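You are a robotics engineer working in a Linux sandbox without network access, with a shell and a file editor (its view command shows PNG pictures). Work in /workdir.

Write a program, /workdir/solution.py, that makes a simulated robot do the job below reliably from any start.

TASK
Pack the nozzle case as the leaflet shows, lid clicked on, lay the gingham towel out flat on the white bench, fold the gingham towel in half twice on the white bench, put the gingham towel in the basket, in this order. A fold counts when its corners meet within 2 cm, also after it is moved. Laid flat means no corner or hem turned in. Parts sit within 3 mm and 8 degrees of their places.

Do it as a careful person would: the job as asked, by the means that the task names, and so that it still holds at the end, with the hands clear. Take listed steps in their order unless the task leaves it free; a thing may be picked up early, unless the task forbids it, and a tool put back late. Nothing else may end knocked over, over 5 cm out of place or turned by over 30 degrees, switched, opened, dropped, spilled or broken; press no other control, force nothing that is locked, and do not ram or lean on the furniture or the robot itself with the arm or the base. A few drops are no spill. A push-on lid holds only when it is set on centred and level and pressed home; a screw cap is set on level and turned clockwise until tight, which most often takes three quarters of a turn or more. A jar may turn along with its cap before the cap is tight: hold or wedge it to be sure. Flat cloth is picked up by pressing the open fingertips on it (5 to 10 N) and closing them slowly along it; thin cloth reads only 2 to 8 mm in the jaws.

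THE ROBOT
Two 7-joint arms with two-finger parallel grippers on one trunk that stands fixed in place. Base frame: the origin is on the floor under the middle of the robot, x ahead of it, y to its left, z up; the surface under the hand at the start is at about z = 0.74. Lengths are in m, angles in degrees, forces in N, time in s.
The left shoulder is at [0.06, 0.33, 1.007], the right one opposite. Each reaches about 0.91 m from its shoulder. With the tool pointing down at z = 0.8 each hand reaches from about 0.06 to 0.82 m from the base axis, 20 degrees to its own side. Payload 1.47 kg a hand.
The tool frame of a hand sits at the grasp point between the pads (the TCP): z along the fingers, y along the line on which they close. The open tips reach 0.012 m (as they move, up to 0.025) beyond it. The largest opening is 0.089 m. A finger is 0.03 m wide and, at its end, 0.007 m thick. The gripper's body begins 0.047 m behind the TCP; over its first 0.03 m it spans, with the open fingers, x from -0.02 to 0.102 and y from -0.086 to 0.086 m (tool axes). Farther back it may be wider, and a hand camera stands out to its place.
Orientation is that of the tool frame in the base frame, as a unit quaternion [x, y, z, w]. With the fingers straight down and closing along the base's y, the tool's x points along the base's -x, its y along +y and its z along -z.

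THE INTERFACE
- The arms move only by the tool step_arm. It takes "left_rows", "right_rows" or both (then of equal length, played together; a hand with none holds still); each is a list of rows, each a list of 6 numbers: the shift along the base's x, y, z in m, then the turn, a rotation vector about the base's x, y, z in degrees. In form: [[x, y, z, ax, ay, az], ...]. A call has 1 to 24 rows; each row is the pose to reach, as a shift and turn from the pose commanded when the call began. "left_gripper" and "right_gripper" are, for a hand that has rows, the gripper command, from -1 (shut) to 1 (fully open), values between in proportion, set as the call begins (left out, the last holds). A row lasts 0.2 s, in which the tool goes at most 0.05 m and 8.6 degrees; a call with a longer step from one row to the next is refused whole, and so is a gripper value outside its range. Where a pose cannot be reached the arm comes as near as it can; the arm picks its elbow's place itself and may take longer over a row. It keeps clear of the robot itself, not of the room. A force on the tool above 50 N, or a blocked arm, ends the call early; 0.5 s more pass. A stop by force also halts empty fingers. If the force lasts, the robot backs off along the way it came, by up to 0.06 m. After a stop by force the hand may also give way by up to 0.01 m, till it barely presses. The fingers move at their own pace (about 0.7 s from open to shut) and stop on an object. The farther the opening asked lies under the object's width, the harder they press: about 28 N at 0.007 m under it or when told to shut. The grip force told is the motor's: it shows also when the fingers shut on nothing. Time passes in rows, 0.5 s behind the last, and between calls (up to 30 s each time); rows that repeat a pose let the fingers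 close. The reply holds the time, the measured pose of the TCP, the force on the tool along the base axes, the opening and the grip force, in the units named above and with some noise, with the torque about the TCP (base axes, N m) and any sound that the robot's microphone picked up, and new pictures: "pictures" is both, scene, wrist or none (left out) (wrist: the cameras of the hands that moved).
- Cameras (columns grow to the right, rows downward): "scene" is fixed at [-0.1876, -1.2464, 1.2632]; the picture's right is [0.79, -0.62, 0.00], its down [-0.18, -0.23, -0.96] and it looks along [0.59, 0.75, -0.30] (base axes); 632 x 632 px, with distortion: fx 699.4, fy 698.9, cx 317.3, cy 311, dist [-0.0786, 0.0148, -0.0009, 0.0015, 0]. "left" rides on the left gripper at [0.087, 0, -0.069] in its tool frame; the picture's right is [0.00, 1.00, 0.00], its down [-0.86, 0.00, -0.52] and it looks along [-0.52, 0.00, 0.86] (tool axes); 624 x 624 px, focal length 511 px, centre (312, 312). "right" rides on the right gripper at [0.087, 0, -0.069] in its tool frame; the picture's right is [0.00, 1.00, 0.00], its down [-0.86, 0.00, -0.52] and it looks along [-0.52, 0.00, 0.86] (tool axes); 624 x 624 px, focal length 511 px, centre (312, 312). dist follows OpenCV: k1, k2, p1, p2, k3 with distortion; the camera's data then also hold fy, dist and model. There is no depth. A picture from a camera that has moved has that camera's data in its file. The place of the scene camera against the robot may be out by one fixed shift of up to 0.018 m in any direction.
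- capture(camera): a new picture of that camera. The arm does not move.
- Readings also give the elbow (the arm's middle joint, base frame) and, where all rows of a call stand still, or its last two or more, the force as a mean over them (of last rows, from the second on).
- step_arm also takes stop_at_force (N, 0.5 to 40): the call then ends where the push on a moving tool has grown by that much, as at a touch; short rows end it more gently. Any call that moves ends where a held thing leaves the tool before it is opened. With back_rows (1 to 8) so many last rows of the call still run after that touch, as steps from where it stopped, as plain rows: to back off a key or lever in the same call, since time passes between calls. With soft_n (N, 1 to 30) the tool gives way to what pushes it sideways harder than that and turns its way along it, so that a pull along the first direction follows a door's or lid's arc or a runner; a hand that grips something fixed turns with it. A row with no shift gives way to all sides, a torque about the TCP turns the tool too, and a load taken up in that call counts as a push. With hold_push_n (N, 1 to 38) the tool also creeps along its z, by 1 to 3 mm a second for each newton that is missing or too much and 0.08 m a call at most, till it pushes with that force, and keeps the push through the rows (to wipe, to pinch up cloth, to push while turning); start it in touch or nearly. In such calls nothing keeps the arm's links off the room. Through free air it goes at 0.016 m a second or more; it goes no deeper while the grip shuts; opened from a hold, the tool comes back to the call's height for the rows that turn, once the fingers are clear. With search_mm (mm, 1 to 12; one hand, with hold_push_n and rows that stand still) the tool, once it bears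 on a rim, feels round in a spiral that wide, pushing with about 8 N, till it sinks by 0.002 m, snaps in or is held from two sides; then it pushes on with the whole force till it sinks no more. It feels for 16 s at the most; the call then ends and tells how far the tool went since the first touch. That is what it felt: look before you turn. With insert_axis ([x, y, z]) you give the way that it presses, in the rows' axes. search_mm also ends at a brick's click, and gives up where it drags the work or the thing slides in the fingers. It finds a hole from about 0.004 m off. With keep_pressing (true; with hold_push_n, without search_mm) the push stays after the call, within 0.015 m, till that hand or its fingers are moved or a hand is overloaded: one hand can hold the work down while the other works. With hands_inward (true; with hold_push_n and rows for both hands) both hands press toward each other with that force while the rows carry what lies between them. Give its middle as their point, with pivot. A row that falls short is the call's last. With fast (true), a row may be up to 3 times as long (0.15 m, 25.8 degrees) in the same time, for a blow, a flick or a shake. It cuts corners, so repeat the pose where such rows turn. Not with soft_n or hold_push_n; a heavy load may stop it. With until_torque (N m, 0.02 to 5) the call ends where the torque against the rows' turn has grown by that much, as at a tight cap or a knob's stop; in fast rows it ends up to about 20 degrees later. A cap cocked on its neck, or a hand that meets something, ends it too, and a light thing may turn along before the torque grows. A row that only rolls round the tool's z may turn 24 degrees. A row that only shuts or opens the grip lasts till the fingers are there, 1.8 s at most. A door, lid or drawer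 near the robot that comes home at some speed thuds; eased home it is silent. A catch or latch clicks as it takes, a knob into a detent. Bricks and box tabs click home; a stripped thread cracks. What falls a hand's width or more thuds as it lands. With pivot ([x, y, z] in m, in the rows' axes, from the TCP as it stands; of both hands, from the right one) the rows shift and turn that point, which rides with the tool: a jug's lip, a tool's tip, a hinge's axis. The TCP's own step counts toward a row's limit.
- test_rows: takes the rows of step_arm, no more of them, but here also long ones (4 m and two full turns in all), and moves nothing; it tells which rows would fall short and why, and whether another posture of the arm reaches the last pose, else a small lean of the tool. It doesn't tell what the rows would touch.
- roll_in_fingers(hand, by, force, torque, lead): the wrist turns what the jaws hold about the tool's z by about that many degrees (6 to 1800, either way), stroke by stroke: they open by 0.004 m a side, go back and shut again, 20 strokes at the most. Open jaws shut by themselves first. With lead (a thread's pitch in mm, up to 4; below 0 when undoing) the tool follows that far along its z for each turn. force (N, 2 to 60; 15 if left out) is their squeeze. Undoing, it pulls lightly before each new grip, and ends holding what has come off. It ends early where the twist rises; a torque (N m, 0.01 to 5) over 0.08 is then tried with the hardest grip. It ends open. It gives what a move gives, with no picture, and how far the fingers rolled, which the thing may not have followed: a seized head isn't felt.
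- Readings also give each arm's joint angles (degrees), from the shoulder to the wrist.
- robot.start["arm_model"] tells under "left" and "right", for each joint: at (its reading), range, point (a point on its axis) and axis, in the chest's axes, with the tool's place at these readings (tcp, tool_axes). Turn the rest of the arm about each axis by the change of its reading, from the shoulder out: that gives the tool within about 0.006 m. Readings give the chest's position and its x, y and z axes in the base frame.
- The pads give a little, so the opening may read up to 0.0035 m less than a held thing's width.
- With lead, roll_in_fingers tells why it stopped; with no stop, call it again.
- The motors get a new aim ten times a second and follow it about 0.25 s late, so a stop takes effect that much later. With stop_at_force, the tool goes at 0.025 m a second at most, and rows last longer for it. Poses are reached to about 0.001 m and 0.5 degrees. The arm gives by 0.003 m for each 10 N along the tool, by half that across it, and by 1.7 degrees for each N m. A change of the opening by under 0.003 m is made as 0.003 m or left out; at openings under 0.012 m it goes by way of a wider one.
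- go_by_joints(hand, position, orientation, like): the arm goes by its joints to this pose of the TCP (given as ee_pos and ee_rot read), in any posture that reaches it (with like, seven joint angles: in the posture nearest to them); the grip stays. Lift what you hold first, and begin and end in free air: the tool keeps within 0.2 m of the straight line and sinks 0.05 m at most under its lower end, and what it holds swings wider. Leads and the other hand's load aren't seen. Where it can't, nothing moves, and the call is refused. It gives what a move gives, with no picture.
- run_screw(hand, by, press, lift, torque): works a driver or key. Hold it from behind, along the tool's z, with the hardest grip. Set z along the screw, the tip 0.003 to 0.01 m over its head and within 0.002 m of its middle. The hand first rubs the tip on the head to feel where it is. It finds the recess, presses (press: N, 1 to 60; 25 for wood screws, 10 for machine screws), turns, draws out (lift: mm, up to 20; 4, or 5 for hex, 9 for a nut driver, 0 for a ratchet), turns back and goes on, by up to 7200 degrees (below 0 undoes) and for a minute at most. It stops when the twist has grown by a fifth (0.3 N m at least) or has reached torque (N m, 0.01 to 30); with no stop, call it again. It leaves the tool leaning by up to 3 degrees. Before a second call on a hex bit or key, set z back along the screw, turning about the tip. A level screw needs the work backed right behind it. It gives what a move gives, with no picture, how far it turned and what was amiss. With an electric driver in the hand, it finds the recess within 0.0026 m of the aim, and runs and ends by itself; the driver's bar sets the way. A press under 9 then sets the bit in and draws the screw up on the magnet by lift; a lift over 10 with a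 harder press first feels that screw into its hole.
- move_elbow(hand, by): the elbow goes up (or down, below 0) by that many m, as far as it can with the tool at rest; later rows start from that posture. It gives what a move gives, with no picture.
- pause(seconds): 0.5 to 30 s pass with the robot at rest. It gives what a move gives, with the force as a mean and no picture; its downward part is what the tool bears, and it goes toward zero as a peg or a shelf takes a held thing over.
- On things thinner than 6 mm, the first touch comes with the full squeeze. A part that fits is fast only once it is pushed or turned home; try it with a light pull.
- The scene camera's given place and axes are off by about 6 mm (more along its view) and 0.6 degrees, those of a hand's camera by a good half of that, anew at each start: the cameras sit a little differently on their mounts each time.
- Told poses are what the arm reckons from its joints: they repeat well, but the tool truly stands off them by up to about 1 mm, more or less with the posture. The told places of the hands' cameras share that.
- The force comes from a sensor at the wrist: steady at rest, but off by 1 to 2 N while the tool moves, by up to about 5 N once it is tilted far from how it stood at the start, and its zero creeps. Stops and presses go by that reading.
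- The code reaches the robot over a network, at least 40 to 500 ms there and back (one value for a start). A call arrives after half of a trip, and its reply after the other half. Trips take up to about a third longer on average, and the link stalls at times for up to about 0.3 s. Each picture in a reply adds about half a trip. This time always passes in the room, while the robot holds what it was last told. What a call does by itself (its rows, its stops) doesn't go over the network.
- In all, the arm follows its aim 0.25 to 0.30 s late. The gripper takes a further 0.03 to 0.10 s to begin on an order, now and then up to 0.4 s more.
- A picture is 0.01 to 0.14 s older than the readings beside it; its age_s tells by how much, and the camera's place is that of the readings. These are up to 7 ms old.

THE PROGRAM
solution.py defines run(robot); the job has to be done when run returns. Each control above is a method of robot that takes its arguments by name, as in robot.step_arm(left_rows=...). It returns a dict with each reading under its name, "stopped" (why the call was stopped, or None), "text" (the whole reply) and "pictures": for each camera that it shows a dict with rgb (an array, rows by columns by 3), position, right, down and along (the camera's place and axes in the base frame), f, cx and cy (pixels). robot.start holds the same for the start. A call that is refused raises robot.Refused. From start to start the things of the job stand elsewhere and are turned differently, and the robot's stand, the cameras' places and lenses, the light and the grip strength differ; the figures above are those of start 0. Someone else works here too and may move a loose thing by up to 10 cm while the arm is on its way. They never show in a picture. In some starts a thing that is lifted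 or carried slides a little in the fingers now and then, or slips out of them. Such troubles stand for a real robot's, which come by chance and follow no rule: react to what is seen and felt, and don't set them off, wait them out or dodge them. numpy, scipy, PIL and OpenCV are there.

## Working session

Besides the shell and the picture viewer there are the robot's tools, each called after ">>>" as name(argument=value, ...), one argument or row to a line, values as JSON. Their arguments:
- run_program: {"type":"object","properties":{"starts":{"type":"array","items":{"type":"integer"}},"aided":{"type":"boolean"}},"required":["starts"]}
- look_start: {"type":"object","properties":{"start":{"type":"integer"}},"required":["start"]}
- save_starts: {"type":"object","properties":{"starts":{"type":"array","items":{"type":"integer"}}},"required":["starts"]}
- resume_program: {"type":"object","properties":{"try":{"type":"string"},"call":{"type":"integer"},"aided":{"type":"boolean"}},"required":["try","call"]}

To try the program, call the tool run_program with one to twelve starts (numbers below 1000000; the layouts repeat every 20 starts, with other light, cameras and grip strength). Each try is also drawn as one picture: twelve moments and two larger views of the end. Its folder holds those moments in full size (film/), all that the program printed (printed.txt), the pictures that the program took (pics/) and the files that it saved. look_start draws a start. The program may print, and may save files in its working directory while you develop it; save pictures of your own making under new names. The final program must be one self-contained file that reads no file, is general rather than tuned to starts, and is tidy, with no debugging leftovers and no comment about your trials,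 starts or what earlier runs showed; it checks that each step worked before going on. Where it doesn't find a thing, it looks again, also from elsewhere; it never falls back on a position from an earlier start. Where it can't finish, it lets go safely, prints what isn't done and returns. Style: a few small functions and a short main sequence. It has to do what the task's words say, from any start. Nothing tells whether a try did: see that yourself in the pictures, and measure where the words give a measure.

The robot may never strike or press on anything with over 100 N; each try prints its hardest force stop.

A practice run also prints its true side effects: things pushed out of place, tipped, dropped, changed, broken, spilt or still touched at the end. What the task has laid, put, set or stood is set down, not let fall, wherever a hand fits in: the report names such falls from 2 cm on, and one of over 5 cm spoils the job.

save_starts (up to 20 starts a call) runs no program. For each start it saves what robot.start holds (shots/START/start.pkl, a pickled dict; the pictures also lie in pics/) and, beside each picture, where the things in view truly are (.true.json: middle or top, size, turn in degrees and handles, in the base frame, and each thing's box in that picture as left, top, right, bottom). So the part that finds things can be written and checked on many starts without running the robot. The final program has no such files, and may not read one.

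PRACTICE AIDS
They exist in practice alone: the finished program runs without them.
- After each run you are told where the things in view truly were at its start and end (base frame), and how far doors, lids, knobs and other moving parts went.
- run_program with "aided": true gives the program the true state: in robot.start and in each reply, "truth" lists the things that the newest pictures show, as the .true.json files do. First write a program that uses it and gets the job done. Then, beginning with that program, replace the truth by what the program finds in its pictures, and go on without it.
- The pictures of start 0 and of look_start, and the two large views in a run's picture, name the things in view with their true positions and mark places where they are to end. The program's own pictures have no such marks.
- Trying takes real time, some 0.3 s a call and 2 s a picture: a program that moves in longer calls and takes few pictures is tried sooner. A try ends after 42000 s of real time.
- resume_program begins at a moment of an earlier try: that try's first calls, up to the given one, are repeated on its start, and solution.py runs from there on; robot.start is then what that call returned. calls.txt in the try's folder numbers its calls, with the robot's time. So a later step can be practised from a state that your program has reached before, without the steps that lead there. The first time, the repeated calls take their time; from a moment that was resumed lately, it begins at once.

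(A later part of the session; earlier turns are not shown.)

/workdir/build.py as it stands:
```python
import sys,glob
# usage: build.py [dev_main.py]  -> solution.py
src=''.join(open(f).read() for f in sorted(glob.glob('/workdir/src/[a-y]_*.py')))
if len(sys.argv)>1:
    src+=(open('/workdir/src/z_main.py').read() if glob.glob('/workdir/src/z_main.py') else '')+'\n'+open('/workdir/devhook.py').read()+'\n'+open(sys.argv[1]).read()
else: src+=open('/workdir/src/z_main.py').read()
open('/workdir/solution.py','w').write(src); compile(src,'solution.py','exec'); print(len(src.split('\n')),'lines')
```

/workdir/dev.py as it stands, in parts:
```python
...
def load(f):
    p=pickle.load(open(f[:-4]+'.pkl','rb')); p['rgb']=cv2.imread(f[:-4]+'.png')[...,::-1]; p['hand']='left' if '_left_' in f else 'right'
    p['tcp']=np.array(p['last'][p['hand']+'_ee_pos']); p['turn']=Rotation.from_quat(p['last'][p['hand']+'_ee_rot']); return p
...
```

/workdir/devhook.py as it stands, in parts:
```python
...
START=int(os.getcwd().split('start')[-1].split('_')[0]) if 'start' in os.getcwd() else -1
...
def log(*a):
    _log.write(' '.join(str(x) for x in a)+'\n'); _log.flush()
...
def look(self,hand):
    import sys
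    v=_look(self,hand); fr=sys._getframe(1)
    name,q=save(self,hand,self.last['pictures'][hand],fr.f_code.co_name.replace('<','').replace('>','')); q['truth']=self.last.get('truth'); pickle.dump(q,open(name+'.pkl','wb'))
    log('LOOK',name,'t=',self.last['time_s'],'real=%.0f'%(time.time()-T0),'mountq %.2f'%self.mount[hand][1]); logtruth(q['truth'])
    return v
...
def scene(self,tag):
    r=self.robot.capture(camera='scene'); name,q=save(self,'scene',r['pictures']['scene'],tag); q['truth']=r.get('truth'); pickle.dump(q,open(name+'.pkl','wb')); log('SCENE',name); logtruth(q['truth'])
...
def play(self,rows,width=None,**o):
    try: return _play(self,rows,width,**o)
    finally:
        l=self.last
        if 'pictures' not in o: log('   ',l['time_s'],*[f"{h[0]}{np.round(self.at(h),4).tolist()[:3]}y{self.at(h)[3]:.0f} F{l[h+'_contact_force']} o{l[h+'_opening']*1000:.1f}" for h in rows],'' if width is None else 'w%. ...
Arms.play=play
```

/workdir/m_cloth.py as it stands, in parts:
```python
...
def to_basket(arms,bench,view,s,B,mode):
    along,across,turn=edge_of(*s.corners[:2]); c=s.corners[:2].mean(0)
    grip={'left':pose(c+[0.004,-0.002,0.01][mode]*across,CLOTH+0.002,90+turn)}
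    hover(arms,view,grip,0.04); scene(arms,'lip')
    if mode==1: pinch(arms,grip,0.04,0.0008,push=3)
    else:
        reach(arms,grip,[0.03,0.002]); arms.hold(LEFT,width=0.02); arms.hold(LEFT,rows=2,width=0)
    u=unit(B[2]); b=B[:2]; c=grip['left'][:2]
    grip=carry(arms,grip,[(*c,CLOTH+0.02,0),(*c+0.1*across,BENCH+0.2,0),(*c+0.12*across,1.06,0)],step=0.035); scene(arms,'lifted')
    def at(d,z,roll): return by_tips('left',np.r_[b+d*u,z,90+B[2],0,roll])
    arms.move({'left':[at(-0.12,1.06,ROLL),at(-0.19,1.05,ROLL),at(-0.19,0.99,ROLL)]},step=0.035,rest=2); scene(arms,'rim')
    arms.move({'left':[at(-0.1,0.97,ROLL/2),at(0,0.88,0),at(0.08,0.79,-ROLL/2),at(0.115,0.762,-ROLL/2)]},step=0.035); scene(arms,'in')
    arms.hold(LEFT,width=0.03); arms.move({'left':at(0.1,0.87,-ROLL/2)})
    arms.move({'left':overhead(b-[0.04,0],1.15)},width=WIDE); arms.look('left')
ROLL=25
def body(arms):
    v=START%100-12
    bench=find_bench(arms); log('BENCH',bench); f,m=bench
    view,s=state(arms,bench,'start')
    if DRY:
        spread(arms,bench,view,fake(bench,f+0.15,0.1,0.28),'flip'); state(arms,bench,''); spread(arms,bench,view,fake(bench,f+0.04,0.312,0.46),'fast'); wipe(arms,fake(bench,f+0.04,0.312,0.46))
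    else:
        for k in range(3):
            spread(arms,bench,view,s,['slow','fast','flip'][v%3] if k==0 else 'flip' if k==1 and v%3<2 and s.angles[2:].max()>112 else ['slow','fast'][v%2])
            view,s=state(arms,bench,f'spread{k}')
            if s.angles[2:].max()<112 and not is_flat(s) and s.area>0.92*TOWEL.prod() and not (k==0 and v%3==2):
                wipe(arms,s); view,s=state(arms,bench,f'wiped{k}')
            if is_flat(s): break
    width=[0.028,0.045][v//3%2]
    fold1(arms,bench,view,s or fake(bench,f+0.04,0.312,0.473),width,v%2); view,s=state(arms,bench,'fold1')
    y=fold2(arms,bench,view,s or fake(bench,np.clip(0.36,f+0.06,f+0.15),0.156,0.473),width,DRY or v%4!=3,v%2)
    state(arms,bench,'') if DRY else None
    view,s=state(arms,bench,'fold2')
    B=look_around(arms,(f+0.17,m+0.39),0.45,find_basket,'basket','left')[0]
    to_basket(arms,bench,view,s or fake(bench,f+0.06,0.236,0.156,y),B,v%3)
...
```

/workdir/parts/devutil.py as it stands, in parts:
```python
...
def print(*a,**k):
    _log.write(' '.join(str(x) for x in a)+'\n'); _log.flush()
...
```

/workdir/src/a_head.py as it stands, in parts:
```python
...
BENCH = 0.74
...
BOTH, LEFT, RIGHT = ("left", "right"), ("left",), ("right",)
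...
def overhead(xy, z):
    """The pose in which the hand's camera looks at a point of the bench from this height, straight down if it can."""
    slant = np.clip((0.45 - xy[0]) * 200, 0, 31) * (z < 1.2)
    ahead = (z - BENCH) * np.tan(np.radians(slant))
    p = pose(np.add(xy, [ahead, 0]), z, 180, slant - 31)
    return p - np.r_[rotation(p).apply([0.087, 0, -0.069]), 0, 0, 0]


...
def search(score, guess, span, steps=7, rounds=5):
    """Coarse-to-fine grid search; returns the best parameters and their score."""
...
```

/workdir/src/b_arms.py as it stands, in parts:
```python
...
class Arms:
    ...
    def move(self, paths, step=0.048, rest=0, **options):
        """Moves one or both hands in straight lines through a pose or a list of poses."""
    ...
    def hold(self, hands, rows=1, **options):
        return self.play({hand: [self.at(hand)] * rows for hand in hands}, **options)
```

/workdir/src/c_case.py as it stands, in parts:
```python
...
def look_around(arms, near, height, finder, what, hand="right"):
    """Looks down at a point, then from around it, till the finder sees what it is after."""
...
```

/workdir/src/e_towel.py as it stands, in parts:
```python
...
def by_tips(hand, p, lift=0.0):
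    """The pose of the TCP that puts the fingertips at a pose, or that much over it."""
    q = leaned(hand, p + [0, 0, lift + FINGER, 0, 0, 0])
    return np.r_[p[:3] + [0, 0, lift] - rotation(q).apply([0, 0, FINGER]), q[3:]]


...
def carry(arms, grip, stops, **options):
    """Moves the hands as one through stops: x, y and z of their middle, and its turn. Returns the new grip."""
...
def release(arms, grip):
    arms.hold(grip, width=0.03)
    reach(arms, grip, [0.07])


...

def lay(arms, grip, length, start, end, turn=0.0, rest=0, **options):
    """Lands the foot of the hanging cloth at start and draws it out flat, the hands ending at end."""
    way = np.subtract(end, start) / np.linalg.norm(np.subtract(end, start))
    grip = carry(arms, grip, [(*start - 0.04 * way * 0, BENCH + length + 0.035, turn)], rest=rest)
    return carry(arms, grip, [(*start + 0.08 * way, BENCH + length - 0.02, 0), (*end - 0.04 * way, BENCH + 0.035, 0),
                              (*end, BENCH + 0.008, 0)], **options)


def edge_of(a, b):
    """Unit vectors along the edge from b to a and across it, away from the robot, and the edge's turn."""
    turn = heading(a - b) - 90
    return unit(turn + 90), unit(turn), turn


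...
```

View /workdir/runs/013_start413/film.png

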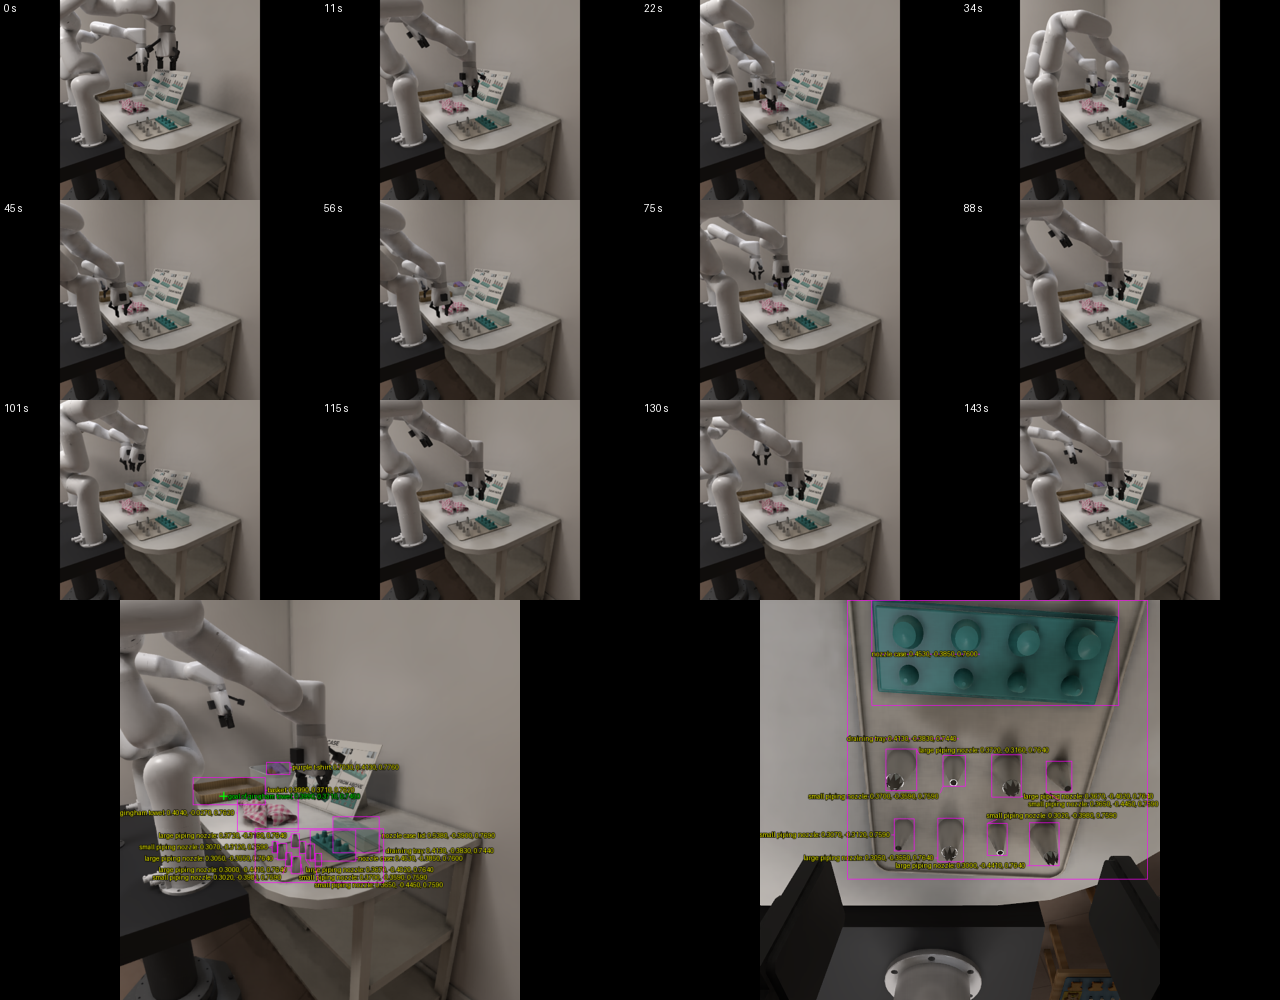

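```bash
cd /workdir && python - <<'E'
import pickle,glob
for f in sorted(glob.glob('runs/013_*/00[345]*.pkl'))+sorted(glob.glob('runs/007_start205/01[0-4]*.pkl')):
    l=pickle.load(open(f,'rb'))['last']; print(f[5:40],l['left_ee_pos'],l['left_elbow'],l['left_joint angles'],l['right_elbow'])
s=pickle.load(open('shots/13/start.pkl','rb')); print([j['range'] for j in s['arm_model']['left']['joints']] if 'joints' in s['arm_model']['left'] else s['arm_model']['left'])
E
grep -B3 -A1 ABORT runs/007_start205/log.txt | cut -c1-300
```

```text
013_start406/003_left_overview.pkl [0.3194, 0.1578, 1.1958] [-0.137, 0.364, 1.228] [14.3, -51.7, 17.6, 128.0, -0.6, 74.6, 28.9] [0.0629, -0.4139, 1.293]
013_start406/004_left_look_around.p [0.4182, 0.5607, 1.0907] [-0.053, 0.351, 1.2819] [-2.7, -31.0, -29.7, 129.5, -2.8, 56.1, -30.6] [0.0118, -0.285, 1.2969]
013_start406/005_left_to_basket.pkl [0.4121, 0.563, 1.0478] [-0.0599, 0.3411, 1.279] [-7.1, -32.3, -29.4, 139.0, 1.8, 46.0, -37.1] [0.0118, -0.285, 1.2969]
013_start413/003_left_overview.pkl [0.2644, -0.0142, 1.1969] [-0.0851, 0.3228, 1.2669] [11.2, -36.0, 42.7, 109.6, -0.8, 78.1, 52.3] [0.0031, -0.2949, 1.297]
013_start413/004_left_look_around.p [0.4348, 0.374, 1.1018] [-0.041, 0.4211, 1.272] [31.4, -35.7, -27.9, 126.2, -18.2, 73.1, 9.5] [0.0071, -0.275, 1.2951]
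013_start413/005_left_to_basket.pkl [0.4253, 0.3705, 1.0649] [-0.0461, 0.4311, 1.266] [33.4, -37.9, -30.0, 132.5, -21.1, 70.3, 12.1] [0.0071, -0.275, 1.2951]
013_start414/003_left_look_around.p [0.5265, 0.485, 1.0849] [0.0379, 0.279, 1.299] [-46.6, -19.7, 21.5, 126.6, 27.2, 46.1, -39.4] [0.118, -0.3122, 1.298]
013_start414/004_left_to_basket.pkl [0.5119, 0.4969, 1.0451] [0.0452, 0.262, 1.296] [-56.4, -21.5, 29.2, 132.9, 36.0, 42.5, -48.4] [0.118, -0.3122, 1.298]
013_start416/003_left_look_around.p [0.4795, 0.3528, 1.0858] [-0.0641, 0.335, 1.2782] [0.7, -34.7, -3.8, 140.6, -1.0, 42.9, -2.4] [0.106, -0.1909, 1.2661]
013_start416/004_left_to_basket.pkl [0.4643, 0.3509, 1.0457] [-0.074, 0.3241, 1.2729] [-3.0, -36.9, -0.7, 148.6, 2.9, 37.5, -5.9] [0.106, -0.1909, 1.2661]
013_start418/003_left_overview.pkl [0.2685, 0.1262, 1.1957] [-0.1519, 0.3682, 1.2129] [15.7, -55.5, 23.4, 126.7, 2.2, 79.9, 34.3] [0.0431, -0.4091, 1.2939]
013_start418/004_left_look_around.p [0.4341, 0.5233, 1.1016] [-0.0151, 0.352, 1.294] [0.0, -23.8, -24.8, 119.7, -4.4, 69.0, -23.0] [0.008, -0.3039, 1.2991]
013_start418/005_left_to_basket.pkl [0.4206, 0.5303, 1.0603] [-0.0409, 0.374, 1.2839] [8.0, -29.5, -33.7, 128.8, -10.5, 62.0, -20.3] [0.008, -0.3051, 1.2989]
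007_start205/010_scene_laid2.pkl [0.4567, 0.167, 0.7711] [0.1951, 0.348, 1.2721] [-23.0, 19.0, 43.5, 136.6, -25.1, 31.8, 36.9] [0.0258, -0.3268, 1.3031]
007_start205/011_left_fold2.pkl [0.3647, -0.0083, 1.192] [-0.077, 0.2381, 1.2541] [-19.3, -39.1, 52.9, 106.3, 14.1, 72.0, 33.0] [0.025, -0.3269, 1.3029]
007_start205/012_scene_lifted.pkl [0.4491, 0.0576, 1.0579] [0.0989, 0.2981, 1.3001] [-25.6, -1.0, 60.1, 102.4, 0.8, 78.6, 30.7] [0.026, -0.327, 1.3029]
007_start205/013_scene_in.pkl [0.2231, 0.3919, 0.7882] [-0.187, 0.4949, 0.9828] [23.7, -96.6, -79.5, 181.2, -80.1, 96.3, -54.0] [0.025, -0.327, 1.303]
{'at': [31.47, 10.21, 10.14, 88.54, -1.8, 81.38, -138.25], 'range': [[-175.0, 175.0], [-116.0, 118.0], [-175.0, 175.0], [-3.0, 181.0], [-175.0, 175.0], [-95.0, 178.0], [-175.0, 175.0]], 'point': [[0.06, 0.33, 0.0], [0.06, 0.33, 0.0], [0.1043, 0.3029, 0.2884], [0.1429, 0.2684, 0.2792], [0.4059, 0.0372, 0.3046], [0.4059, 0.0372, 0.3046], [0.4626, -0.0135, 0.2077]], 'axis': [[0.0, 0.0, -1.0], [0.5221, 0.8529, 0.0], [-0.1512, 0.0926, -0.9842], [0.6617, 0.7491, -0.0312], [-0.738, 0.6581, 0.1493], [0.6656, 0.7463, -0.0002], [-0.0002, 0.0004, 1.0]], 'slides': [False, False, False, False, False, False, False], 'tcp': [0.4626, -0.0135, 0.0579], 'tool_axes': [[-1.0, -0.0004, -0.0002], [-0.0004, 1.0, -0.0004], [0.0002, -0.0004, -1.0]]}
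   towel  [[0.523, 0.097, 0.845], [0.509, 0.062, 0.857], [0.502, 0.055, 0.826], [0.495, 0.072, 0.839]] top 1.056 open 0.06 {}
inbasket t=132.4 real=1387 | l [0.2231 0.3919 0.7882] F[0.6, 0.4, -0.1] o=0.0115 | r [ 0.4242 -0.3411  0.9161] F[-0.2, -0.1, 0.1] o=0.0888 
   towel  [[0.376, 0.334, 0.746], [0.375, 0.354, 0.761], [0.388, 0.368, 0.746], [0.391, 0.37, 0.757]] top 0.801 open 0.2 {}
ABORT stopped in row 2 (left hand): the arm was blocked (forearm o t=135.5 real=1445 | l [0.2216 0.386  0.8167] F[0.2, 0.7, 0.3] o=0.0888 | r [ 0.4242 -0.3413  0.9161] F[0.1, -0.3, 0.2] o=0.0888 | STOP stopped in row 2 (left hand): the arm was blocked (forearm on somethin the left forearm leant on s
end t=135.5 real=1445 | l [0.2216 0.386  0.8167] F[0.2, 0.7, 0.3] o=0.0888 | r [ 0.4242 -0.3413  0.9161] F[0.1, -0.3, 0.2] o=0.0888 | STOP stopped in row 2 (left hand): the arm was blocked (forearm on somethin the left forearm leant on something, up to 32 N stops so far: 2
```

```bash
cd /workdir && python - <<'E'
s=open('src/e_towel.py').read()
a=s.index('def lay('); b=s.index('def edge_of')
s=s[:a]+'''def lay(arms, grip, length, start, end, turn=0.0, rest=0, **options):
    """Lands the foot of the hanging cloth at start and draws it out flat, the hands ending at end."""
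    way = (end - start) / np.linalg.norm(end - start)
    grip = carry(arms, grip, [(*start, BENCH + length + 0.035, turn)], rest=rest)
    return carry(arms, grip, [(*end - (length - 0.04) * way, BENCH + length - 0.02, 0),
                              (*end - 0.03 * way, BENCH + 0.035, 0), (*end, BENCH + 0.008, 0)], **options)


'''+s[b:]
open('src/e_towel.py','w').write(s)
s=open('m_cloth.py').read()
a=s.index("    def at(d,z,roll)"); b=s.index("    arms.move({'left':overhead(b-")
s=s[:a]+'''    def at(d,z,roll): return by_tips('left',np.r_[b+d*u,z,90+B[2],0,roll])
    if b[0]>0.44 and START%2:
        arms.move({'left':[at(-0.12,1.06,ROLL),at(-0.19,1.05,ROLL),at(-0.19,0.99,ROLL)]},step=0.035,rest=2); scene(arms,'rim')
        arms.move({'left':[at(-0.1,0.97,ROLL/2),at(0,0.88,0),at(0.08,0.79,-ROLL/2),at(0.115,0.762,-ROLL/2)]},step=0.035); scene(arms,'in')
        arms.hold(LEFT,width=0.03); arms.move({'left':at(0.1,0.87,-ROLL/2)})
    else:
        grip=carry(arms,grip,[(*b+0.12*u,1.06,B[2]-turn)],step=0.035,rest=2)
        grip=lay(arms,grip,0.242,b+0.125*u,b-0.11*u,step=0.045); scene(arms,'in'); release(arms,grip)
'''+s[b:]
s=s.replace("overhead(b-[0.04,0],1.15)","overhead((max(b[0],0.46),b[1]),1.2)").replace("look_around(arms,(f+0.17,m+0.39),0.45","look_around(arms,(f+0.17,m+0.39),0.52")
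open('m_cloth.py','w').write(s)
s=open('devhook.py').read()
s=s.replace('''o{l[h+'_opening']*1000:.1f}"''','''o{l[h+'_opening']*1000:.1f} e{np.round(l[h+'_elbow'],2).tolist()}"''').replace("if x.startswith('heard')]","if x.startswith('heard') or 'leant' in x]")
s=s.replace("log('LOOK',name,","log('LOOK',name,")
open('devhook.py','w').write(s)
E
cat > sumcloth.py <<'E'
import sys,re,ast,glob,numpy as np
for d in sorted(glob.glob(f'runs/{sys.argv[1]}_start*')):
    out=[]; C=None; last=None; prev=None; L=open(d+'/log.txt').read().split('\n')
    for i,l in enumerate(L):
        m=re.search(r'TRUE towel (\[\[.*\]\]) top (\S+) open (\S+)',l)
        if m: prev,C,top,op=C,np.array(ast.literal_eval(m[1]))*1000,(float(m[2])-.74)*1000,m[3]
        def after():
            m=re.search(r'TRUE towel (\[\[.*\]\])',' '.join(x for x in L[i+1:i+14] if 'TRUE towel' in x)[:200].split(' top')[0]); return np.array(ast.literal_eval(m[1]))*1000 if m else C
        if l.startswith('STATE'):
            tag=l.split()[1]; last=C
            if tag.startswith(('spread','wiped')): out.append('\n   '+l[6:].replace(', ',' ')+f' T{[int(np.linalg.norm(C[k]-C[k-1])) for k in (3,2,1,0)]} z{top:.0f}'.replace(', ',' '))
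            elif tag.startswith('fold1'): out.append('\n   '+l[6:].replace(', ',' ')+f" T{(C[0]-C[3]).round().astype(int).tolist()}{(C[1]-C[2]).round().astype(int).tolist()} z{top:.0f}")
            elif tag.startswith('fold2'): out.append('\n   '+l[6:].replace(', ',' ')+f" T{(C-C.mean(0))[:,:2].round().astype(int).tolist()} max{max(np.linalg.norm(p-q) for p in C for q in C):.0f} z{top:.0f}".replace(', ',' '))
        elif l.startswith('GAP'): out.append('g'+l[4:])
        elif 'w0.000' in l and '> ' not in l and ('hold_push' in l or ' r[' not in l): out.append('s'+'/'.join(re.findall(r' o(\d\S+)',l)))
        elif '> shift_seen' in l:
            v=[float(x) for x in re.findall(r'-?\d+\.\d*',l.split('=')[1])]
            if v[-1]<0.8: out.append('(%.0f,%.0f|%.2f)'%(v[0]*1000,v[1]*1000,v[2]))
        elif l.startswith('SCENE') and 'pinched' in l:
            D=(after()-last)[:,0 if 'pinched1' in l else 1]; out.append('d'+str(D.round().astype(int).tolist()).replace(', ',' '))
        elif 'STOP' in l and 'changed by' not in l: out.append('STOP:'+l.split('STOP')[1][18:70])
        elif l.startswith('SETBACK'): out.append(l[:60])
    if C is not None: out.append(f'END max{max(np.linalg.norm(p-q) for p in C for q in C):.0f} z{top:.0f}')
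    print(d[-3:],*out)
E
python build.py m_cloth.py
```

```text
803 lines
```

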